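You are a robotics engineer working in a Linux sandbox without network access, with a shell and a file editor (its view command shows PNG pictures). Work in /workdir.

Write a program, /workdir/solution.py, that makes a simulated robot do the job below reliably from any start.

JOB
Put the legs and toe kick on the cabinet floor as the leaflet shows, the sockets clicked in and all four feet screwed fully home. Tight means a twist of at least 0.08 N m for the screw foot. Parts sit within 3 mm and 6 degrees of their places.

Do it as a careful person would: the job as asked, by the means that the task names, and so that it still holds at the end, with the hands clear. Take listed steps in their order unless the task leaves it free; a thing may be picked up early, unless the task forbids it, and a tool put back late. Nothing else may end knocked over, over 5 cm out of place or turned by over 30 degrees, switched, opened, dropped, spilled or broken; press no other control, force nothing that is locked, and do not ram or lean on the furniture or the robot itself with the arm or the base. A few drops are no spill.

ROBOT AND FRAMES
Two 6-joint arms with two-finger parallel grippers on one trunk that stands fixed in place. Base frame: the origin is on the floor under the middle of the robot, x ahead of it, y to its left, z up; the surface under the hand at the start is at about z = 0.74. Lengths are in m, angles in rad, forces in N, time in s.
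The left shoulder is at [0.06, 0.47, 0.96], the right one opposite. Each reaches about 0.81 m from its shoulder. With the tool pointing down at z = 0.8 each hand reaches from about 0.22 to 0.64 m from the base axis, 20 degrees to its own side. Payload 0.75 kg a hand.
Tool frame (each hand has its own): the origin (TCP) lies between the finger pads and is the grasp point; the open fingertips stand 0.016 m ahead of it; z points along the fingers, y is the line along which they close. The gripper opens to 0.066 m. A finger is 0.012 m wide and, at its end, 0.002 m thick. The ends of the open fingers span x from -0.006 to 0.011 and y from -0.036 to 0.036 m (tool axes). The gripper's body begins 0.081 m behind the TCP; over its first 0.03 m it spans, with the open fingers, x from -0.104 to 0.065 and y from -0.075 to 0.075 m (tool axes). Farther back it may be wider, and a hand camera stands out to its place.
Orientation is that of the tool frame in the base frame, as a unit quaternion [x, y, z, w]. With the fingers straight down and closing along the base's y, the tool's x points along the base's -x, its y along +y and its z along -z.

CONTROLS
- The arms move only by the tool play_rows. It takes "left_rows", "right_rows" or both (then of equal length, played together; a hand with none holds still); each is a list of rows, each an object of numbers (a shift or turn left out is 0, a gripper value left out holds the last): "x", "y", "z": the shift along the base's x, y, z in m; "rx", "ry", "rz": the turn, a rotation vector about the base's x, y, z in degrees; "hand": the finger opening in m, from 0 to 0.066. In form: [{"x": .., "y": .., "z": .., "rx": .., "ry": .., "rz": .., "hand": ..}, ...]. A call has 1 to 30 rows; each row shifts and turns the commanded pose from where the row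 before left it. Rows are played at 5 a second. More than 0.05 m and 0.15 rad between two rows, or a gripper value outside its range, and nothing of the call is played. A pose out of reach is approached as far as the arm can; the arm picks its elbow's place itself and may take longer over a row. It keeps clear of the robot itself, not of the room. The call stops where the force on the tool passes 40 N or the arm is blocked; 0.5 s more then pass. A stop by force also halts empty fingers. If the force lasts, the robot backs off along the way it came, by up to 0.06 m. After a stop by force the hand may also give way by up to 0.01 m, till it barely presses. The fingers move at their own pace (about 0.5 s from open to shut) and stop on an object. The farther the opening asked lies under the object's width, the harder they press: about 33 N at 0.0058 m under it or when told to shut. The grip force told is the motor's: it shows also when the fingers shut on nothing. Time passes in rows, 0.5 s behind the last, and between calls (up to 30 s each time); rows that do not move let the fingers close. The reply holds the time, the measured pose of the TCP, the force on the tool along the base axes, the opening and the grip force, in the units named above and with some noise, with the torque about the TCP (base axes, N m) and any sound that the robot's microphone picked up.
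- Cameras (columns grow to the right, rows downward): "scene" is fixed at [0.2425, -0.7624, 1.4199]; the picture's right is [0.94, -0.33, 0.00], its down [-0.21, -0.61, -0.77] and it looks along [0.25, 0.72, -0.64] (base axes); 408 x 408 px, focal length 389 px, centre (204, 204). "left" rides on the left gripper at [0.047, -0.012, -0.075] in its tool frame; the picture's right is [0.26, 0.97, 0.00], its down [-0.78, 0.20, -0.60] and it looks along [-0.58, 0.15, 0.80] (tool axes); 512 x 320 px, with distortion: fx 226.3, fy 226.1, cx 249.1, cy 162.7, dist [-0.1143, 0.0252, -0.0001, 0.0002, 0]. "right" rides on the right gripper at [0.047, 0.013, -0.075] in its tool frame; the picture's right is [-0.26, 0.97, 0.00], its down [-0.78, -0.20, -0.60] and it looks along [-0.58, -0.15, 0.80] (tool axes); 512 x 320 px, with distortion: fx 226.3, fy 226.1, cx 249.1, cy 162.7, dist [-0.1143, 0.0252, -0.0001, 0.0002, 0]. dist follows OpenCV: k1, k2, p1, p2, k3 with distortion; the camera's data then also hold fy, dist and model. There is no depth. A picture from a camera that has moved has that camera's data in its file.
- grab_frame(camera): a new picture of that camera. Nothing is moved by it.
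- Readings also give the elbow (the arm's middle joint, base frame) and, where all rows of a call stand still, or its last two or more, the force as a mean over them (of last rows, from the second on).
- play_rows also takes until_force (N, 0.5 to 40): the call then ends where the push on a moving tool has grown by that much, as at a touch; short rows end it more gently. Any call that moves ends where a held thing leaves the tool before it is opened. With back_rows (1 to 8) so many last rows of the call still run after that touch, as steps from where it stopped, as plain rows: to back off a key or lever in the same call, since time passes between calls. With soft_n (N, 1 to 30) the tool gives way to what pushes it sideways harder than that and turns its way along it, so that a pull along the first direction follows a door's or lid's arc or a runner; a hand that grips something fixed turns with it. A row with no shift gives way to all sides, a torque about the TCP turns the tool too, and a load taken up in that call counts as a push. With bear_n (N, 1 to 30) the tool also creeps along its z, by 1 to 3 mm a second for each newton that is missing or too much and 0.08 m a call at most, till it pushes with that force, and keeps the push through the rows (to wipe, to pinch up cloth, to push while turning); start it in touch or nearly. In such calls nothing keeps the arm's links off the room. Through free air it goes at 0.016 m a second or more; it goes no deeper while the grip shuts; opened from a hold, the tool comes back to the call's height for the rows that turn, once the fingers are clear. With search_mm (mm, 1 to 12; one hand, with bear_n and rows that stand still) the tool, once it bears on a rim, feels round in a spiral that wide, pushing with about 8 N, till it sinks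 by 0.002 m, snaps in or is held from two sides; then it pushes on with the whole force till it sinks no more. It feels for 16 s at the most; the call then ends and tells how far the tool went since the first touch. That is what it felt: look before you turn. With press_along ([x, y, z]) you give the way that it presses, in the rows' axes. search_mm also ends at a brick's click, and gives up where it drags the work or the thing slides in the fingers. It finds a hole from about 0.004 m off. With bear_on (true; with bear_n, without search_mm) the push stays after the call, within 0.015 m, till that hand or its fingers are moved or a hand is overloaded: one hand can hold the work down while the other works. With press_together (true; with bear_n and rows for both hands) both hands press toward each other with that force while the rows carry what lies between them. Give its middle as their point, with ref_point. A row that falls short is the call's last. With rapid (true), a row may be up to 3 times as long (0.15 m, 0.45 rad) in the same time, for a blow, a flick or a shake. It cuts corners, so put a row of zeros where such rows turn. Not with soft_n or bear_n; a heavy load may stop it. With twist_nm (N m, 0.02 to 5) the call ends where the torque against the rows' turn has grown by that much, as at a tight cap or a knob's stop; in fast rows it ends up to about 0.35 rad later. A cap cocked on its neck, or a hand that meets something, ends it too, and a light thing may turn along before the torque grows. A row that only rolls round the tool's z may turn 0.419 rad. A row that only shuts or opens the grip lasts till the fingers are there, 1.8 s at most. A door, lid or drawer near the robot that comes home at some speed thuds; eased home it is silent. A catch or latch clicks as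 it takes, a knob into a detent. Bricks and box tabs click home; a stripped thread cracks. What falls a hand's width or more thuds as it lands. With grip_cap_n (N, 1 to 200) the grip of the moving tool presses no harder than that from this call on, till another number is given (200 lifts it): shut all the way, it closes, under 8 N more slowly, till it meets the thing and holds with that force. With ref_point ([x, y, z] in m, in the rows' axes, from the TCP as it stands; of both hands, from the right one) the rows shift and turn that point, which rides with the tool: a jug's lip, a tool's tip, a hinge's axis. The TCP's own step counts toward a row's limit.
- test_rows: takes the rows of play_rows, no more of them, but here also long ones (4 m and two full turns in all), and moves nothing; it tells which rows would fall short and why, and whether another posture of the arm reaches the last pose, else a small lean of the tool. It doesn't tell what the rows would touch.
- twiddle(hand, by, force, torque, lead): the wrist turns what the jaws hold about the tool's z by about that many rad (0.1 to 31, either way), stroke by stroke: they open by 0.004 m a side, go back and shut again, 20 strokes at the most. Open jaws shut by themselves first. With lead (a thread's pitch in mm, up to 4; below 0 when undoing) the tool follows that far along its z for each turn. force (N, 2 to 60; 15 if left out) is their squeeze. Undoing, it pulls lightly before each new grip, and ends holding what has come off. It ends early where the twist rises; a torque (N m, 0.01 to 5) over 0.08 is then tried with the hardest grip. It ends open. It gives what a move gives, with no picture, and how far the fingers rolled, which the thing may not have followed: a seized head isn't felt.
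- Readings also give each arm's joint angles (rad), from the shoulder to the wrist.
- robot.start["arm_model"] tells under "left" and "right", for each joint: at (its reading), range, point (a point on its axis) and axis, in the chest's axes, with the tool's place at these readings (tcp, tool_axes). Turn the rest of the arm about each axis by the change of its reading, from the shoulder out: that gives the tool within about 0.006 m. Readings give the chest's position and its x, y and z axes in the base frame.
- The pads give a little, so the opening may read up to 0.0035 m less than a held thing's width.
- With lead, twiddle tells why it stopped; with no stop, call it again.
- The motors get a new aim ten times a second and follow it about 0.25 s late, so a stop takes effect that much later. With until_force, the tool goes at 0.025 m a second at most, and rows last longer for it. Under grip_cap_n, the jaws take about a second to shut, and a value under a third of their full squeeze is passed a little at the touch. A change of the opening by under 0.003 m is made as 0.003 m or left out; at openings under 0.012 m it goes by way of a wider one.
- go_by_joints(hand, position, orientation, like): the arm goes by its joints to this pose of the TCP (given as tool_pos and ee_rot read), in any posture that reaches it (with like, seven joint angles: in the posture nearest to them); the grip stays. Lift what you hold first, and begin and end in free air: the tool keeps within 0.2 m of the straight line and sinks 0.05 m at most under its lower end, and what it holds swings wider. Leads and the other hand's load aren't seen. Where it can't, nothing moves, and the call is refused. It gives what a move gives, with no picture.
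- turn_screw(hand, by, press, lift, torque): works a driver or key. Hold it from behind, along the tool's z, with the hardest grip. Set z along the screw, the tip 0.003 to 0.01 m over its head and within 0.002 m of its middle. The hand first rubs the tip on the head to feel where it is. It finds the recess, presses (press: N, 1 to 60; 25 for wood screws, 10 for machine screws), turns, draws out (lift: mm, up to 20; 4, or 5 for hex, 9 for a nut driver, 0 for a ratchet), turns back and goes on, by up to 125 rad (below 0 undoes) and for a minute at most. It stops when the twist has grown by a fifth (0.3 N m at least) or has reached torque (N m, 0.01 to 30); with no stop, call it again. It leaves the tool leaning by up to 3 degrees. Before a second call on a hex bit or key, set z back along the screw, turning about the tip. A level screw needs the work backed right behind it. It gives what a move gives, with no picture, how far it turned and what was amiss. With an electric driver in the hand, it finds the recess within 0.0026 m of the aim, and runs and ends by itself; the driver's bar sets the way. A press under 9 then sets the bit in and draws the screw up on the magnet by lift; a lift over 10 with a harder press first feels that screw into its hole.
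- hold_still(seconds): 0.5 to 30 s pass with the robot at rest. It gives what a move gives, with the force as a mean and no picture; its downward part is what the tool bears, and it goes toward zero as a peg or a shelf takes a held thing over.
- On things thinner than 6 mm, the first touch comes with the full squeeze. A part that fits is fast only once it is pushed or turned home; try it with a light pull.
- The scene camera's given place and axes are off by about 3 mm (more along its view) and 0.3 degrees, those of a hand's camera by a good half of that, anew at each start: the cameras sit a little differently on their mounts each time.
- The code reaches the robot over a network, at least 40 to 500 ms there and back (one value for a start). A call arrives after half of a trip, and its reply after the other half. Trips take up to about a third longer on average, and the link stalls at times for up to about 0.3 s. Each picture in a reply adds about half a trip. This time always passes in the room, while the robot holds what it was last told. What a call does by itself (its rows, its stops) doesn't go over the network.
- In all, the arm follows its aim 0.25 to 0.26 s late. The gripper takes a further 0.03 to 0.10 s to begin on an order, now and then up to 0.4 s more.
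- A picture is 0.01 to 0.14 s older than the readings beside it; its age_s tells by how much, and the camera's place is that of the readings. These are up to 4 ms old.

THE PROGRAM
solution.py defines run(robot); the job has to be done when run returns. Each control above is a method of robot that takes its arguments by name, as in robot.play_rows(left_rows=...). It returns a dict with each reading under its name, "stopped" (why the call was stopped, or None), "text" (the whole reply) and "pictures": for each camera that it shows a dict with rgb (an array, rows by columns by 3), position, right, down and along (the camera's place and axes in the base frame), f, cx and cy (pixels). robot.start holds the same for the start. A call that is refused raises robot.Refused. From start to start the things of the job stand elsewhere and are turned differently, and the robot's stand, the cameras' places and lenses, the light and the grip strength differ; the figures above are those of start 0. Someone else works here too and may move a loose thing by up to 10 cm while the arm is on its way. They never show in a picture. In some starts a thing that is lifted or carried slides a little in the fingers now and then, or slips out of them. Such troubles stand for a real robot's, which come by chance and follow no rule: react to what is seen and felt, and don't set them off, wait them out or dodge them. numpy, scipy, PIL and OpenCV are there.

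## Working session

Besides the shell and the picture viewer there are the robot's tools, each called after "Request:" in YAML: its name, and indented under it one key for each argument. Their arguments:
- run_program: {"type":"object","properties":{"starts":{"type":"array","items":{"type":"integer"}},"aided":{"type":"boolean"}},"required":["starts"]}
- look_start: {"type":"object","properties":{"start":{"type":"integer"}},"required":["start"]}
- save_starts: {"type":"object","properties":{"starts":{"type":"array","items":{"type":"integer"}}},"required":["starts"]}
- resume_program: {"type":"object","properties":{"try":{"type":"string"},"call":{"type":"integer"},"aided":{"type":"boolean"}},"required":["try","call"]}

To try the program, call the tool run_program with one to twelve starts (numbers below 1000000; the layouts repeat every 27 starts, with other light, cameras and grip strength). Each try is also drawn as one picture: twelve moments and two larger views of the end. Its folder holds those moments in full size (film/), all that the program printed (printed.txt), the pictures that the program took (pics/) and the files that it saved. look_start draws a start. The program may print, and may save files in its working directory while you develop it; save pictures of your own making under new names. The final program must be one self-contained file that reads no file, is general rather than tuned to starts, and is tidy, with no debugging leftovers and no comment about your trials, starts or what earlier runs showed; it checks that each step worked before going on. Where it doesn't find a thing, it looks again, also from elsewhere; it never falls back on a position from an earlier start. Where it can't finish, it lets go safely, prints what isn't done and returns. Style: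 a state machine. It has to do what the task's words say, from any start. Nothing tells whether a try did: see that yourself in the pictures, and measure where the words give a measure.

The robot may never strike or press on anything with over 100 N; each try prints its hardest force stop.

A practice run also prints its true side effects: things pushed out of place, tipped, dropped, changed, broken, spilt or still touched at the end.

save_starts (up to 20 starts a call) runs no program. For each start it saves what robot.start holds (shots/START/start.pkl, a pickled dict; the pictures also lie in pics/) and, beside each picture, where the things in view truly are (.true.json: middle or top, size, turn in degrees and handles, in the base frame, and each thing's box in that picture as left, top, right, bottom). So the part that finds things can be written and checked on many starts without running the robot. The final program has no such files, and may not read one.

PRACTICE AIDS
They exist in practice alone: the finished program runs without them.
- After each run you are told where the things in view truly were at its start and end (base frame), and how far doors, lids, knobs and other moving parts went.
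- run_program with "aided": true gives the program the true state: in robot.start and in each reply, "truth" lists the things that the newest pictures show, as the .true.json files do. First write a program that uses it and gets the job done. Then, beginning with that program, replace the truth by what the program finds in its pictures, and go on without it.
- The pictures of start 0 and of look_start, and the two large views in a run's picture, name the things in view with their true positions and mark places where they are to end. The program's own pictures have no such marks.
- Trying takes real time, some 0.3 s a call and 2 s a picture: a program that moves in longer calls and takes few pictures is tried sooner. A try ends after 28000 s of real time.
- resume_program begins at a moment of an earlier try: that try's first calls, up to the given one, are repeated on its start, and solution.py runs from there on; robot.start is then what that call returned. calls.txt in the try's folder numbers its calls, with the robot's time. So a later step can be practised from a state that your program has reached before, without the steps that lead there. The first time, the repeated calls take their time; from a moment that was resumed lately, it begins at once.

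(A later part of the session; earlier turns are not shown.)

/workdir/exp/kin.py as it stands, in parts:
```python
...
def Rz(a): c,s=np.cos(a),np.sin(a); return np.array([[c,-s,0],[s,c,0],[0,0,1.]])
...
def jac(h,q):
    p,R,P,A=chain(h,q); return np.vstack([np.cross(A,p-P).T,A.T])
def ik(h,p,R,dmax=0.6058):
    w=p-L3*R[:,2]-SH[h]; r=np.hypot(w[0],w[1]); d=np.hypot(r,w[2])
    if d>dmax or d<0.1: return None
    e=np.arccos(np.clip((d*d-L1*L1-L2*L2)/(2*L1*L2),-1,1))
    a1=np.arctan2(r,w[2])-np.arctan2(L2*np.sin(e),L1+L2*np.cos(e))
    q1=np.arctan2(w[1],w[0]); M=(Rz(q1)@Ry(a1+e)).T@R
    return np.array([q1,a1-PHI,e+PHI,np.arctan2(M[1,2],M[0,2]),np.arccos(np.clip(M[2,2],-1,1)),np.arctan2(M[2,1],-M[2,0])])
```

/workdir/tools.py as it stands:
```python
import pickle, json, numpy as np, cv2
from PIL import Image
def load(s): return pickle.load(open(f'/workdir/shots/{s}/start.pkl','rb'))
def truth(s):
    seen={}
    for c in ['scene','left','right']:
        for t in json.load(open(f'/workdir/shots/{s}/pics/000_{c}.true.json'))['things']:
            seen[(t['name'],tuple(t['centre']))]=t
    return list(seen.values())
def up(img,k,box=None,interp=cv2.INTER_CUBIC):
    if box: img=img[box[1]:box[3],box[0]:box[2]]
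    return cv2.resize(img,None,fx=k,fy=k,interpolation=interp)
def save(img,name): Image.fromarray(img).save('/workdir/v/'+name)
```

Request:
run_program:
  starts: [0,7,9]
  aided: true

```text
start 0: the program ran to its end; ended at 408 s after 218 calls; force stops 0; side effects: none; picture: runs/005_start0/film.png
truly, at the start (base frame, m): cabinet floor middle [0.408, 0.037, 0.749], turned -101.0 degrees; cabinet leg middle [0.629, 0.429, 0.782], turned -72.0 degrees; cabinet leg middle [0.47, 0.452, 0.782], turned -34.0 degrees; cabinet leg middle [0.721, -0.28, 0.782], turned -111.0 degrees; cabinet leg middle [0.453, -0.429, 0.782], turned 62.0 degrees; toe kick middle [0.617, 0.027, 0.781], turned 88.0 degrees; leg socket middle [0.403, 0.329, 0.76], turned 139.0 degrees; leg socket middle [0.627, 0.292, 0.76], turned 30.0 degrees; leg socket middle [0.302, 0.388, 0.76], turned -102.0 degrees; leg socket middle [0.511, 0.27, 0.76], turned -166.0 degrees; screw foot middle [0.532, -0.268, 0.757], turned -169.0 degrees; screw foot middle [0.332, -0.361, 0.757], turned -41.0 degrees; screw foot middle [0.413, -0.222, 0.757], turned -118.0 degrees; screw foot middle [0.329, -0.244, 0.757], turned -93.0 degrees
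truly, at the end (base frame, m): cabinet floor middle [0.408, 0.037, 0.749], turned -101.0 degrees; cabinet leg middle [0.629, 0.429, 0.782], turned -72.0 degrees; cabinet leg middle [0.47, 0.452, 0.782], turned -34.0 degrees; cabinet leg middle [0.721, -0.28, 0.782], turned -111.0 degrees; cabinet leg middle [0.453, -0.429, 0.782], turned 62.0 degrees; toe kick middle [0.617, 0.027, 0.781], turned 88.0 degrees; leg socket middle [0.403, 0.329, 0.76], turned 139.0 degrees; leg socket middle [0.627, 0.292, 0.76], turned 30.0 degrees; leg socket middle [0.302, 0.388, 0.76], turned -102.0 degrees; leg socket middle [0.511, 0.27, 0.76], turned -166.0 degrees; screw foot middle [0.532, -0.268, 0.757], turned -169.0 degrees; screw foot middle [0.332, -0.361, 0.757], turned -41.0 degrees; screw foot middle [0.413, -0.222, 0.757], turned -118.0 degrees; screw foot middle [0.329, -0.244, 0.757], turned -93.0 degrees
2.  -0.7] F [11.5, 19.9, 1.9] t 284.5 None
right go [0.347 0.015 0.991] err mm [ 1.2 -1.3  0.3] [-1.   2.   0.4] F [-9.2, -28.9, -7.5] t 289.4 None
right go [ 0.357 -0.05   1.001] err mm [  1.9   3.6 -15.8] [-2.5  2.3 -0.1] F [10.0, 14.8, -0.7] t 293.4 None
right go [ 0.413 -0.172  1.022] err mm [ 1.3  1.5 -8.9] [-0.   1.4  0.3] F [16.3, 7.3, 0.6] t 300.2 None
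right go [ 0.319 -0.01   1.024] err mm [  2.2   0.4 -13.9] [-3.3  2.1 -0.7] F [8.9, 21.9, 4.3] t 308.6 None
right go [0.332 0.004 0.948] err mm [-0.6 -0.5 -2.9] [-0.3  1.   0.8] F [6.8, 13.2, 5.7] t 315.4 None
right go [ 0.467 -0.127  0.923] err mm [-2.3 -2.3  0.1] [-0.6  1.8  0.3] F [-19.0, -12.5, -3.8] t 320.5 None
right go [0.308 0.061 0.947] err mm [  1.4  -1.8 -13.1] [-3.1  0.5 -1. ] F [4.2, 12.3, 0.6] t 327.3 None
right go [ 0.393 -0.032  0.937] err mm [-0.5 -1.5  2.3] [-1.5  1.3  0.8] F [-18.3, -23.8, -6.8] t 333.1 None
right go [ 0.323 -0.025  1.043] err mm [  2.4   2.2 -16.7] [-2.5  2.4  0.7] F [1.7, 1.6, -6.7] t 338.1 None
right go [ 0.351 -0.054  0.923] err mm [-1.6  0.7  8.1] [-0.4  0.9 -0. ] F [0.7, 2.8, 4.6] t 342.0 None
right go [ 0.407 -0.034  0.951] err mm [-2.  -2.8  0.7] [-1.6  1.7  0.5] F [-15.4, -16.6, -2.6] t 345.6 None
right go [ 0.528 -0.13   1.04 ] err mm [0.7 0.4 0.7] [-1.7  1.3  0.3] F [-24.3, -12.2, -10.3] t 350.2 None
right go [ 0.375 -0.025  1.003] err mm [ 1.3 -1.8  0.5] [-0.4  1.3  0.6] F [-9.1, -14.8, -4.6] t 355.9 None
right go [ 0.358 -0.042  1.047] err mm [  3.1   2.5 -18.5] [-2.2  2.3  0.7] F [0.5, -1.4, -7.4] t 359.5 None
right go [ 0.366 -0.02   0.949] err mm [-3.  -0.1  2.6] [-0.3  0.7  0.9] F [-15.8, -21.5, -6.6] t 363.2 None
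right go [0.311 0.018 0.941] err mm [ 2.1 -1.4  1. ] [-0.9  1.4 -0.1] F [-10.3, -19.9, -3.9] t 368.0 None
right go [ 0.403 -0.045  1.007] err mm [-1.3  0.1 -7.7] [-1.4  2.1  0.1] F [-8.7, -12.7, -7.9] t 372.2 None
right go [0.317 0.076 0.966] err mm [ 1.3 -2.  -2.7] [-1.1  0.1  0.5] F [-6.1, -21.2, -3.6] t 379.9 None
right go [0.316 0.012 0.976] err mm [0.8 0.8 0.7] [-0.1  1.1  0.1] F [-14.4, -27.5, -8.9] t 386.3 None
right go [ 0.487 -0.167  0.979] err mm [-0.3  2.5  1.8] [-0.3  1.5  0.1] F [-23.5, -9.7, -5.2] t 390.8 None
right go [ 0.314 -0.064  1.041] err mm [1.6 1.4 2.6] [-0.2  1.5  0.3] F [-10.5, -21.8, -9.8] t 395.4 None
right go [ 0.501 -0.265  0.978] err mm [-0.8  1.9  0.6] [-0.8  1.5  0.4] F [-22.1, -3.5, -4.0] t 400.4 None
right go [0.323 0.033 0.937] err mm [ 1.1 -0.2 -1.8] [-0.7  1.7  0.5] F [-14.2, -26.8, -5.8] t 405.2 None

start 7: the program ran to its end; ended at 403 s after 218 calls; force stops 0; side effects: none; picture: runs/005_start7/film.png
truly, at the start (base frame, m): cabinet floor middle [0.421, -0.152, 0.749], turned -87.0 degrees; cabinet leg middle [0.509, 0.063, 0.782], turned -147.0 degrees; cabinet leg middle [0.419, 0.076, 0.782], turned -40.0 degrees; cabinet leg middle [0.621, -0.412, 0.782], turned 51.0 degrees; cabinet leg middle [0.397, -0.418, 0.782], turned -146.0 degrees; toe kick middle [0.621, -0.13, 0.781], turned -90.0 degrees; leg socket middle [0.322, 0.095, 0.76], turned -63.0 degrees; leg socket middle [0.624, 0.233, 0.76], turned -178.0 degrees; leg socket middle [0.369, 0.226, 0.76], turned 102.0 degrees; leg socket middle [0.281, 0.227, 0.76], turned 97.0 degrees; screw foot middle [0.325, -0.383, 0.757], turned 105.0 degrees; screw foot middle [0.641, -0.336, 0.757], turned 97.0 degrees; screw foot middle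 [0.556, -0.377, 0.757], turned -86.0 degrees; screw foot middle [0.511, -0.52, 0.757], turned -107.0 degrees
truly, at the end (base frame, m): cabinet floor middle [0.421, -0.152, 0.749], turned -87.0 degrees; cabinet leg middle [0.509, 0.063, 0.782], turned -147.0 degrees; cabinet leg middle [0.419, 0.076, 0.782], turned -40.0 degrees; cabinet leg middle [0.621, -0.412, 0.782], turned 51.0 degrees; cabinet leg middle [0.397, -0.418, 0.782], turned -146.0 degrees; toe kick middle [0.621, -0.13, 0.781], turned -90.0 degrees; leg socket middle [0.322, 0.095, 0.76], turned -63.0 degrees; leg socket middle [0.624, 0.233, 0.76], turned -178.0 degrees; leg socket middle [0.369, 0.226, 0.76], turned 102.0 degrees; leg socket middle [0.281, 0.227, 0.76], turned 97.0 degrees; screw foot middle [0.325, -0.383, 0.757], turned 105.0 degrees; screw foot middle [0.641, -0.336, 0.757], turned 97.0 degrees; screw foot middle [0.556, -0.377, 0.757], turned -86.0 degrees; screw foot middle [0.511, -0.52, 0.757], turned -107.0 degrees
-2.4] t 280.6 None
right go [ 0.46  -0.293  0.956] err mm [-0.5 -2.3 -9. ] [-1.   3.3  0.2] F [16.6, 6.3, 1.1] t 286.0 None
right go [ 0.442 -0.13   1.   ] err mm [-1.  -4.9 -3.3] [-0.5  1.4 -0. ] F [-16.6, -14.8, -6.9] t 289.9 None
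right go [ 0.448 -0.22   0.93 ] err mm [ -1.2  -2.5 -13. ] [-0.5  2.6  0.4] F [17.6, 11.3, -0.5] t 295.1 None
right go [ 0.466 -0.091  0.958] err mm [ 0.8 -3.7 -2. ] [-0.5 -0.1  0.1] F [-21.4, -20.5, -7.2] t 301.4 None
right go [ 0.406 -0.189  0.989] err mm [  1.    2.1 -12.3] [-1.4  2.8 -0.3] F [14.7, 13.3, 0.9] t 309.2 None
right go [ 0.391 -0.092  0.973] err mm [ 1.4 -3.5 -1.1] [0.3 0.2 0.2] F [-14.0, -16.6, -6.4] t 315.9 None
right go [ 0.431 -0.242  0.958] err mm [  0.6  -0.6 -13.1] [-1.4  1.1  0.5] F [17.4, 8.1, -0.5] t 320.4 None
right go [ 0.351 -0.217  0.998] err mm [ 1.3 -0.1 -8.2] [-0.4  1.9 -0.5] F [12.8, 10.5, 2.7] t 326.2 None
right go [ 0.49  -0.151  0.986] err mm [-2.4 -2.2 -2.3] [-1.   1.7 -0.2] F [-20.7, -12.6, -6.8] t 332.3 None
right go [ 0.434 -0.277  0.994] err mm [  3.2   2.4 -11. ] [-0.1  2.5  0.2] F [16.3, 8.4, 0.5] t 337.1 None
right go [ 0.39  -0.195  0.963] err mm [ 1.1 -2.1  4.7] [-0.   1.2 -0.9] F [-0.7, -0.2, 5.0] t 340.8 None
right go [ 0.488 -0.199  0.941] err mm [-2.9 -0.7  0.5] [-0.2  1.6  0.3] F [-17.8, -10.7, -4.5] t 344.3 None
right go [ 0.481 -0.231  1.014] err mm [  0.    1.2 -20.7] [-1.4  3.5 -0.4] F [-0.7, -0.6, -8.7] t 348.0 None
right go [ 0.411 -0.209  1.017] err mm [  2.6  -1.5 -10.9] [-0.6  2.1  0.4] F [14.5, 9.4, 4.4] t 352.9 None
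right go [ 0.404 -0.166  0.988] err mm [-1.  -2.3 -1.4] [-0.5 -0.5  0.4] F [-14.1, -12.1, -5.7] t 359.2 None
right go [ 0.406 -0.07   0.971] err mm [ 0.6 -3.1 -2.3] [-1.6  0.7  0.1] F [-14.1, -17.2, -3.5] t 364.8 None
right go [ 0.295 -0.136  0.956] err mm [ 0.7 -0.8 -9.6] [-1.4  0.4 -0.6] F [11.0, 14.5, 1.0] t 371.3 None
right go [ 0.435 -0.177  1.006] err mm [-2.1 -0.3 -0.7] [-1.5  0.5  0.3] F [-15.6, -11.3, -7.8] t 377.3 None
right go [ 0.345 -0.206  0.945] err mm [ 2.   0.  -5.7] [-2.6  1.5  0.1] F [9.8, 9.2, 0.6] t 380.7 None
right go [ 0.429 -0.162  0.992] err mm [-1.8  0.4 -0.4] [-0.9 -0.  -0.5] F [-14.4, -12.1, -6.0] t 385.0 None
right go [ 0.4   -0.275  1.038] err mm [ 4.4  3.3 -7.7] [-0.1  2.1 -0.4] F [13.3, 7.6, 2.4] t 392.7 None
right go [ 0.381 -0.106  0.934] err mm [-2.2 -5.6  0.8] [-0.6  1.6 -0.7] F [-10.6, -12.9, -1.3] t 396.5 None
right go [ 0.379 -0.144  1.002] err mm [  0.4   1.2 -15.9] [-2.2  2.7 -0.1] F [1.2, 2.2, -6.5] t 400.6 None

start 9: the program ran to its end; ended at 416 s after 218 calls; force stops 0; side effects: none; picture: runs/005_start9/film.png
truly, at the start (base frame, m): cabinet floor middle [0.425, -0.055, 0.749], turned -88.0 degrees; cabinet leg middle [0.486, 0.17, 0.782], turned -100.0 degrees; cabinet leg middle [0.405, 0.147, 0.782], turned 49.0 degrees; cabinet leg middle [0.588, -0.304, 0.782], turned -21.0 degrees; cabinet leg middle [0.429, -0.427, 0.782], turned 130.0 degrees; toe kick middle [0.621, -0.08, 0.781], turned -90.0 degrees; leg socket middle [0.409, 0.276, 0.76], turned 27.0 degrees; leg socket middle [0.313, 0.247, 0.76], turned 146.0 degrees; leg socket middle [0.618, 0.19, 0.76], turned 60.0 degrees; leg socket middle [0.512, 0.341, 0.76], turned 48.0 degrees; screw foot middle [0.56, -0.414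, 0.757], turned -130.0 degrees; screw foot middle [0.335, -0.443, 0.757], turned -125.0 degrees; screw foot middle [0.456, -0.287, 0.757], turned -1.0 degrees; screw foot middle [0.343, -0.279, 0.757], turned -15.0 degrees
truly, at the end (base frame, m): cabinet floor middle [0.425, -0.055, 0.749], turned -88.0 degrees; cabinet leg middle [0.486, 0.17, 0.782], turned -100.0 degrees; cabinet leg middle [0.405, 0.147, 0.782], turned 49.0 degrees; cabinet leg middle [0.588, -0.304, 0.782], turned -21.0 degrees; cabinet leg middle [0.429, -0.427, 0.782], turned 130.0 degrees; toe kick middle [0.621, -0.08, 0.781], turned -90.0 degrees; leg socket middle [0.409, 0.276, 0.76], turned 27.0 degrees; leg socket middle [0.313, 0.247, 0.76], turned 146.0 degrees; leg socket middle [0.618, 0.19, 0.76], turned 60.0 degrees; leg socket middle [0.512, 0.341, 0.76], turned 48.0 degrees; screw foot middle [0.56, -0.414, 0.757], turned -130.0 degrees; screw foot middle [0.335, -0.443, 0.757], turned -125.0 degrees; screw foot middle [0.456, -0.287, 0.757], turned -1.0 degrees; screw foot middle [0.343, -0.279, 0.757], turned -15.0 degrees; leaflet middle [0.817, -0.117, 0.873], turned -79.0 degrees
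2.0, -8.9] t 283.3 None
right go [ 0.361 -0.208  1.043] err mm [ 1.6  2.4 -4.4] [-0.2  1.4  0.2] F [13.7, 8.7, 5.4] t 290.6 None
right go [ 0.306 -0.02   1.037] err mm [ 1.4 -0.4  2.8] [-0.4 -0.8  0.2] F [-12.0, -22.4, -10.8] t 295.7 None
right go [ 0.466 -0.046  0.93 ] err mm [-2.1  0.4  3.9] [-1.  -0.6  0.1] F [-0.6, 0.5, 3.5] t 299.7 None
right go [ 0.448 -0.2    0.982] err mm [ -2.5   2.3 -15.7] [-0.8  3.5  0.1] F [-0.8, 1.0, -8.5] t 307.0 None
right go [ 0.402 -0.153  1.014] err mm [  3.1   1.4 -10.5] [-0.8  0.9 -0.2] F [18.3, 9.7, 3.6] t 313.4 None
right go [ 0.487 -0.167  0.979] err mm [-2.6  2.  -0.5] [ 0.3  1.1 -0.5] F [-22.2, -8.3, -5.8] t 318.1 None
right go [ 0.46  -0.197  0.993] err mm [  1.9   1.4 -12.5] [-0.   3.  -0.2] F [19.6, 8.7, 2.5] t 321.9 None
right go [ 0.425 -0.214  0.968] err mm [ 0.1  3.4 -8.4] [-2.   1.1  0.9] F [17.1, 5.6, -1.4] t 330.1 None
right go [ 0.473 -0.101  0.975] err mm [-0.5  2.   1.4] [ 0.3  0.5 -0.9] F [-25.0, -15.9, -5.5] t 336.8 None
right go [ 0.378 -0.22   0.976] err mm [-1.6  4.6 -3.7] [-0.6  2.5  0.5] F [11.1, 7.9, 1.0] t 342.2 None
right go [ 0.334 -0.199  0.972] err mm [-2.1  0.5  2.9] [ 0.5 -0.   0.4] F [-9.7, -9.1, -4.7] t 346.9 None
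right go [ 0.429 -0.112  1.02 ] err mm [-1.6  1.9  2.3] [-1.2  1.6 -0.1] F [-18.2, -18.2, -10.7] t 354.0 None
right go [ 0.423 -0.108  0.939] err mm [ -2.7   1.4 -16.6] [-0.9  1.5  0.3] F [18.8, 17.6, 1.0] t 361.2 None
right go [ 0.419 -0.2    1.008] err mm [ -3.1   4.  -16.1] [-0.7  2.8 -0.2] F [0.1, -0.1, -8.2] t 365.8 None
right go [ 0.389 -0.046  1.006] err mm [-1.8  2.  -0.8] [0.3 1.  0.4] F [-17.4, -22.4, -10.0] t 369.5 None
right go [ 0.333 -0.005  0.989] err mm [-1.   1.9 -2.8] [-0.1  0.2  0.3] F [1.2, 1.0, 2.8] t 373.9 None
right go [ 0.505 -0.284  0.954] err mm [ -3.1   2.1 -12.6] [-1.6  2.4  1. ] F [21.0, 2.3, -1.6] t 381.4 None
right go [0.31  0.006 0.951] err mm [-2.8 -2.9 -0.6] [-0.4  0.2 -0.4] F [-10.2, -19.7, -3.4] t 388.9 None
right go [ 0.356 -0.065  0.947] err mm [ -2.4   2.8 -15. ] [-2.4  0.5  0.8] F [9.6, 16.6, -1.4] t 394.4 None
right go [ 0.37  -0.112  0.964] err mm [-2.9  0.8  0.7] [0.5 0.9 0.1] F [-12.3, -13.2, -4.8] t 401.3 None
right go [ 0.473 -0.189  0.924] err mm [-3.9  2.  -0.1] [-0.3  1.3 -0.3] F [-24.6, -11.6, -3.5] t 405.4 None
right go [ 0.432 -0.098  0.959] err mm [ -1.5   0.6 -19.7] [-2.7  3.2 -0.4] F [21.3, 20.6, 3.3] t 410.2 None
right go [ 0.501 -0.197  0.996] err mm [-0.9  2.5 -1.6] [-1.   1.5  0.2] F [-24.9, -13.3, -7.9] t 414.0 None
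```

```bash
cd /workdir; cat > exp/a1.py <<'E'
from tools import *
from exp.kin import *
import matplotlib
E
python3 -c "import matplotlib" ; cat > exp/a1.py <<'E'
from tools import *
from exp.kin import *
np.set_printoptions(precision=3,suppress=True,linewidth=170)
for s in (0,7,9):
  L=pickle.load(open(f'runs/005_start{s}/log.pkl','rb'))
  D={'left':[],'right':[]}
  for i,e in enumerate(L):
    if e[0]=='cmd':
        a=e[1]; qc=ik(a,*e[2]); r0=L[i-1][2]; r=L[i+1][2]
        g=lambda r: ik(a,np.array(r[a+'_tool_pos']),Rot.from_quat(r[a+'_ee_rot']).as_matrix())
        q=g(r); q0=g(r0); qj=np.delete(r[a+'_joint angles'],2)*([-1,1,1,-1,1,-1] if a=='left' else 1)
        tau=jac(a,q).T@np.r_[r[a+'_mean force'],r[a+'_moment']]
        D[a].append(np.r_[qc,q-qc,tau,q-q0,qj-q])
  for a in D:
    d=np.array(D[a]); print(s,a,'std jointreading-ik',d[:,24:].std(0),d[:,24:].mean(0),'creep',np.abs(d[:,18:24]).mean(0)*1e3)
    if s==0 and a=='left':
        for i in range(1,25): print(np.sign(d[i,:6]-d[i-1,:6]).astype(int),np.round(d[i,6:12]*1e3,1),np.round(d[i,12:18],2))
    for j in range(6):
        sg=np.sign(np.diff(d[:,j])); e=d[1:,6+j]*1e3; t=d[1:,12+j]
        k=np.polyfit(e,t,1)
        print('  j',j,'err+ %.1f±%.1f err- %.1f±%.1f'%(e[sg>0].mean(),e[sg>0].std(),e[sg<0].mean(),e[sg<0].std()),'tau+ %.2f±%.2f tau- %.2f±%.2f'%(t[sg>0].mean(),t[sg>0].std(),t[sg<0].mean(),t[sg<0].std()),'kp %.1f off %.2f res %.3f'%(k[0]*1e3,k[1],(t-np.polyval(k,e)).std()))
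E
python3 exp/a1.py
```

```text
0 left std jointreading-ik [0.001 0.001 0.002 0.001 0.002 0.001] [-0.     0.    -0.001 -0.     0.001  0.001] creep [0.967 2.369 4.15  1.984 2.959 2.484]
[-1  1 -1  0  1 -1] [-3.5 -8.9  8.3 12.7  0.8 -6. ] [ 0.43 -0.58  0.93  0.11  1.35  0.04]
[ 1  1 -1 -1  1  1] [  5.1  37.9 -69.7 -21.2  55.2  -8.7] [-1.28  3.06  5.77 -0.17  5.24 -0.02]
[-1 -1  1  1 -1 -1] [  8.    5.2 -14.3 -22.9  28.6  10.5] [0.29 3.3  6.35 0.06 5.7  0.04]
[ 1 -1  1  1 -1 -1] [ 6.1 22.7 -1.7 -9.3  2.3 14.9] [ 0.02  0.62 -4.15  0.18 -2.29 -0.01]
[ 1  1 -1 -1  1 -1] [-8.8 -4.3  2.1 20.3  7.3 -4. ] [-0.22  1.91  5.77 -0.02  3.7   0.05]
[ 1  1 -1  1 -1  1] [ 2.1 -8.6 13.5 -1.7  0.  -0.1] [-0.07  1.46  5.39 -0.02  4.26 -0.01]
[-1 -1 -1 -1  1 -1] [-2.3 37.1 -2.7 12.5  1.7  5.4] [ 0.46  3.52  1.66  0.23 -0.67 -0.01]
[ 1 -1  1 -1 -1  1] [ -2.1  15.  -35.4   7.9  33.8 -27.4] [-2.   -0.16  2.86  0.24  1.99 -0.02]
[-1  1 -1  1 -1 -1] [ 12.8  12.2 -29.7 -16.2  39.4  13.6] [0.23 1.8  5.49 0.08 3.64 0.03]
[ 1  1 -1 -1  1 -1] [  4.1  31.5 -55.4 -15.2  45.3  -4.9] [-1.58  2.56  5.95  0.24  4.98 -0.  ]
[-1 -1  1  1 -1 -1] [-1.4  2.9  1.1 14.8  1.5 -0.7] [ 0.33  1.    2.9   0.14  1.61 -0.02]
[ 1  1 -1  0  1  1] [ 2.7  0.1 -6.4 -9.5  9.5  4.2] [-0.32  2.06  5.89 -0.04  4.12 -0.01]
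[ 1  1 -1 -1  1 -1] [-4.1 -6.4  7.1  8.  -6.3  1.9] [-1.53  2.86  6.31  0.19  4.86  0.02]
[-1 -1  1  1 -1  1] [  7.9  37.6 -15.7  -7.   11.4   7.5] [-0.83 -0.65 -5.83  0.26 -4.52 -0.05]
[ 1  1  1  1 -1  1] [  6.5  -6.6 -10.6 -15.1   8.3  17.2] [-0.41 -2.69 -2.15  0.04 -0.23 -0.01]
[-1 -1  1  1 -1  1] [  3.4  45.2 -32.5  -8.3  49.5  17.7] [-1.22  0.85 -4.17  0.41 -3.08  0.02]
[ 1  1 -1 -1  1 -1] [  5.4  29.2 -57.5  -8.7  55.2  12.7] [-0.47  1.06  3.33 -0.08  3.09  0.03]
[ 1 -1  1 -1 -1 -1] [ -0.9  38.  -24.4  -2.6  14.7  -4.3] [ 1.37  0.44 -4.19 -0.42 -2.87  0.03]
[-1  1  1  1 -1  1] [ 17.3   7.  -34.  -47.6  40.9  52.4] [ 0.42 -2.86 -2.34  0.13 -0.35 -0.1 ]
[ 1  1 -1 -1  1  1] [  3.8  47.1 -85.4  -5.3  69.1   7.6] [-0.29  2.85  6.15 -0.17  4.91 -0.04]
[ 1 -1  1 -1 -1  1] [  2.5  53.7 -44.9  14.2  56.3  -9.6] [ 0.71  0.42 -4.64 -0.37 -3.09  0.03]
[-1  1 -1  1  1 -1] [ 14.5  29.2 -47.8 -16.7  46.8  17.8] [0.31 2.55 6.24 0.11 4.54 0.04]
[ 1  1 -1 -1  1 -1] [ 4.2 18.6  3.3 -0.7 -3.5 11.3] [ 0.2  -0.26 -1.88  0.06 -1.9   0.  ]
[ 1 -1  1  1 -1  1] [  6.3  66.7 -50.2 -12.   54.7   9. ] [-0.27 -0.94 -6.06 -0.23 -4.79  0.01]
  j 0 err+ 2.6±4.3 err- 6.2±7.0 tau+ -0.36±0.97 tau- 0.12±0.63 kp 18.2 off -0.22 res 0.862
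  j 1 err+ 6.3±19.0 err- 30.2±17.8 tau+ 1.12±1.86 tau- 0.69±1.24 kp -1.4 off 0.96 res 1.635
  j 2 err+ -18.5±16.6 err- -11.4±35.2 tau+ -2.23±3.78 tau- 4.21±2.62 kp 4.7 off 1.33 res 4.534
  j 3 err+ -11.9±16.1 err- -1.2±12.8 tau+ 0.10±0.14 tau- -0.03±0.27 kp -1.0 off 0.03 res 0.210
  j 4 err+ 13.2±29.2 err- 24.3±19.9 tau+ 2.62±2.84 tau- -0.62±3.21 kp 3.8 off 0.98 res 3.429
  j 5 err+ 9.5±19.7 err- 5.8±8.6 tau+ 0.00±0.05 tau- 0.02±0.02 kp 0.1 off 0.01 res 0.039
0 right std jointreading-ik [0.001 0.001 0.002 0.001 0.002 0.001] [ 0.     0.    -0.001 -0.001  0.001 -0.001] creep [0.942 1.914 3.684 1.905 2.693 2.807]
  j 0 err+ -6.6±4.3 err- -1.3±3.3 tau+ -0.31±0.91 tau- 0.33±1.18 kp 68.7 off 0.28 res 1.050
  j 1 err+ 22.0±17.1 err- 40.6±20.0 tau+ 0.49±2.20 tau- 1.35±1.62 kp 29.4 off -0.00 res 1.888
  j 2 err+ -33.4±19.3 err- -44.1±33.0 tau+ -0.33±3.99 tau- 2.02±3.87 kp -36.0 off -0.41 res 3.957
  j 3 err+ 4.1±9.7 err- 14.6±7.6 tau+ -0.03±0.27 tau- 0.02±0.21 kp 6.0 off -0.07 res 0.227
  j 4 err+ 35.9±25.6 err- 43.2±19.0 tau+ 1.69±2.92 tau- -0.15±3.30 kp 23.2 off -0.17 res 3.209
  j 5 err+ -13.7±11.3 err- -0.4±13.7 tau+ -0.04±0.02 tau- 0.04±0.04 kp 1.5 off 0.02 res 0.045
7 left std jointreading-ik [0.001 0.001 0.001 0.001 0.001 0.002] [ 0.    -0.    -0.     0.001  0.001  0.   ] creep [1.257 1.994 3.908 3.598 3.505 3.397]
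  j 0 err+ 8.8±8.4 err- 11.8±9.1 tau+ -0.44±1.65 tau- 0.38±0.57 kp 15.7 off -0.18 res 1.277
  j 1 err+ 7.5±18.1 err- 20.8±16.4 tau+ 0.57±1.86 tau- 0.96±1.43 kp 7.5 off 0.65 res 1.673
  j 2 err+ -7.0±26.3 err- -30.7±31.5 tau+ -3.27±2.05 tau- 3.92±2.85 kp -18.8 off -0.32 res 4.298
  j 3 err+ -24.8±37.5 err- 2.3±32.7 tau+ 0.09±0.21 tau- 0.06±0.41 kp -0.1 off 0.07 res 0.327
  j 4 err+ 46.5±29.3 err- 40.2±34.1 tau+ 1.53±2.98 tau- -1.33±2.33 kp 22.5 off -0.84 res 2.955
  j 5 err+ 1.0±25.3 err- 21.5±46.8 tau+ -0.02±0.06 tau- 0.00±0.07 kp -0.4 off -0.00 res 0.060
7 right std jointreading-ik [0.001 0.001 0.001 0.001 0.001 0.001] [-0.    -0.    -0.    -0.     0.    -0.001] creep [0.715 2.455 3.954 0.763 2.469 2.186]
  j 0 err+ -5.9±6.3 err- -4.2±7.3 tau+ -0.13±0.36 tau- 0.15±0.40 kp 3.7 off 0.03 res 0.403
  j 1 err+ 6.3±16.7 err- 32.8±13.9 tau+ 1.61±1.18 tau- 0.17±1.15 kp -25.6 off 1.38 res 1.268
  j 2 err+ -13.8±12.8 err- -6.5±22.0 tau+ -4.38±1.10 tau- 4.61±2.40 kp 101.1 off 1.26 res 4.504
  j 3 err+ -5.1±10.3 err- 13.5±14.4 tau+ -0.00±0.15 tau- 0.02±0.11 kp 0.4 off 0.01 res 0.120
  j 4 err+ 19.1±20.9 err- 18.9±15.0 tau+ 2.43±2.59 tau- -2.11±2.37 kp -36.3 off 0.78 res 3.291
  j 5 err+ -8.0±13.3 err- -1.6±9.6 tau+ -0.03±0.04 tau- 0.03±0.03 kp -0.7 off -0.01 res 0.043
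9 left std jointreading-ik [0.001 0.001 0.001 0.001 0.002 0.001] [ 0.    -0.    -0.     0.     0.     0.001] creep [1.116 1.963 3.565 2.837 2.333 2.853]
  j 0 err+ 1.4±4.7 err- 4.6±5.7 tau+ -0.50±1.35 tau- 0.83±1.11 kp 38.3 off -0.00 res 1.398
  j 1 err+ 4.1±14.9 err- 22.1±12.4 tau+ 2.11±1.52 tau- 0.15±1.43 kp -6.8 off 1.04 res 1.751
  j 2 err+ -6.3±16.6 err- -8.8±28.4 tau+ -3.37±2.86 tau- 5.19±3.08 kp -29.1 off 0.33 res 5.150
  j 3 err+ -13.5±10.9 err- 6.5±21.0 tau+ -0.02±0.39 tau- -0.06±0.45 kp 1.7 off -0.03 res 0.417
  j 4 err+ 23.4±24.4 err- 17.9±23.3 tau+ 2.67±3.17 tau- -1.47±2.81 kp 29.0 off -0.05 res 3.568
  j 5 err+ -4.7±18.2 err- 3.9±15.1 tau+ -0.00±0.05 tau- 0.01±0.05 kp -0.4 off 0.00 res 0.049
9 right std jointreading-ik [0.001 0.001 0.002 0.001 0.001 0.001] [-0.     0.    -0.     0.     0.    -0.001] creep [0.841 2.629 4.634 1.473 2.957 2.295]
  j 0 err+ -1.0±5.5 err- 4.6±5.8 tau+ -0.24±1.07 tau- 0.07±1.44 kp -9.1 off -0.07 res 1.275
  j 1 err+ 8.6±17.4 err- 31.8±18.2 tau+ 1.73±1.68 tau- 0.62±1.47 kp -5.4 off 1.27 res 1.667
  j 2 err+ -13.8±13.8 err- -19.4±32.8 tau+ -2.97±2.98 tau- 4.81±2.65 kp -5.2 off 0.50 res 4.801
  j 3 err+ 0.3±17.5 err- 1.9±15.8 tau+ 0.08±0.36 tau- -0.05±0.23 kp -6.6 off 0.03 res 0.284
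  j 4 err+ 17.7±24.4 err- 14.5±16.2 tau+ 2.87±2.86 tau- -2.95±1.49 kp 3.2 off 0.32 res 3.726
  j 5 err+ 2.9±11.6 err- 7.0±12.3 tau+ -0.02±0.03 tau- 0.03±0.03 kp -0.2 off 0.01 res 0.041Traceback (most recent call last):
  File "<string>", line 1, in <module>
    import matplotlib
ModuleNotFoundError: No module named 'matplotlib'
```

```bash
cd /workdir; cat > exp/cam.py <<'E'
import numpy as np, cv2
class Cam:
    def __init__(s,pic,R=None,t=None):
        s.f=pic['f']; s.fy=pic.get('fy',s.f); s.c=np.array([pic['cx'],pic['cy']])-0.5
        d=pic.get('dist'); s.k=np.zeros(5) if d is None else np.array(d,float)
        s.R=np.array([pic['right'],pic['down'],pic['along']]).T if R is None else R
        u,_,v=np.linalg.svd(s.R); s.R=u@v
        s.t=np.array(pic['position']) if t is None else t; s.rgb=pic['rgb']
    def pix(s,C):
        z=np.maximum(C[...,2],1e-3); x=C[...,0]/z; y=C[...,1]/z; r2=x*x+y*y
        g=1+s.k[0]*r2+s.k[1]*r2*r2
        return np.stack([(x*g+2*s.k[2]*x*y+s.k[3]*(r2+2*x*x))*s.f+s.c[0],(y*g+s.k[2]*(r2+2*y*y)+2*s.k[3]*x*y)*s.fy+s.c[1]],-1)
    def proj(s,P): return s.pix((np.asarray(P)-s.t)@s.R)
    def rays(s,uv):
        d=(np.asarray(uv,float)-s.c)/[s.f,s.fy]; x=d.copy()
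        for _ in range(12):
            r2=(x*x).sum(-1,keepdims=True); x=d/(1+s.k[0]*r2+s.k[1]*r2*r2)
        return np.concatenate([x,np.ones_like(x[...,:1])],-1)
    def on(s,uv,z):
        d=s.rays(uv)@s.R.T; return s.t+d*((z-s.t[2])/d[...,2:])
E
cat > exp/a2.py <<'E'
from tools import *
from exp.cam import *
from exp.kin import *
out=[]
for s in (0,2,9,10):
    st=load(s); c=Cam(st['pictures']['scene']); f=[t for t in truth(s) if t['name']=='cabinet floor'][0]
    X,Y=np.meshgrid(np.arange(-180,180,.5),np.arange(150,-150,-.5)); P=np.stack([X,Y,X*0],-1)*1e-3@Rz(np.radians(f['yaw'])).T+[*f['centre'][:2],0.758]
    uv=c.proj(P).astype(np.float32); im=cv2.remap(c.rgb,uv[...,0],uv[...,1],cv2.INTER_CUBIC)
    for x in(-112,112):
        for y in(-48,80): cv2.circle(im,(360+2*x,300-2*y),26,(255,0,0),1)
    cv2.rectangle(im,(360-304,60),(360+304,540),(255,0,0),1)
    out.append(im)
save(np.vstack([np.hstack(out[:2]),np.hstack(out[2:])]),'a.png')
E
python3 exp/a2.py
```

```text
(no output)
```

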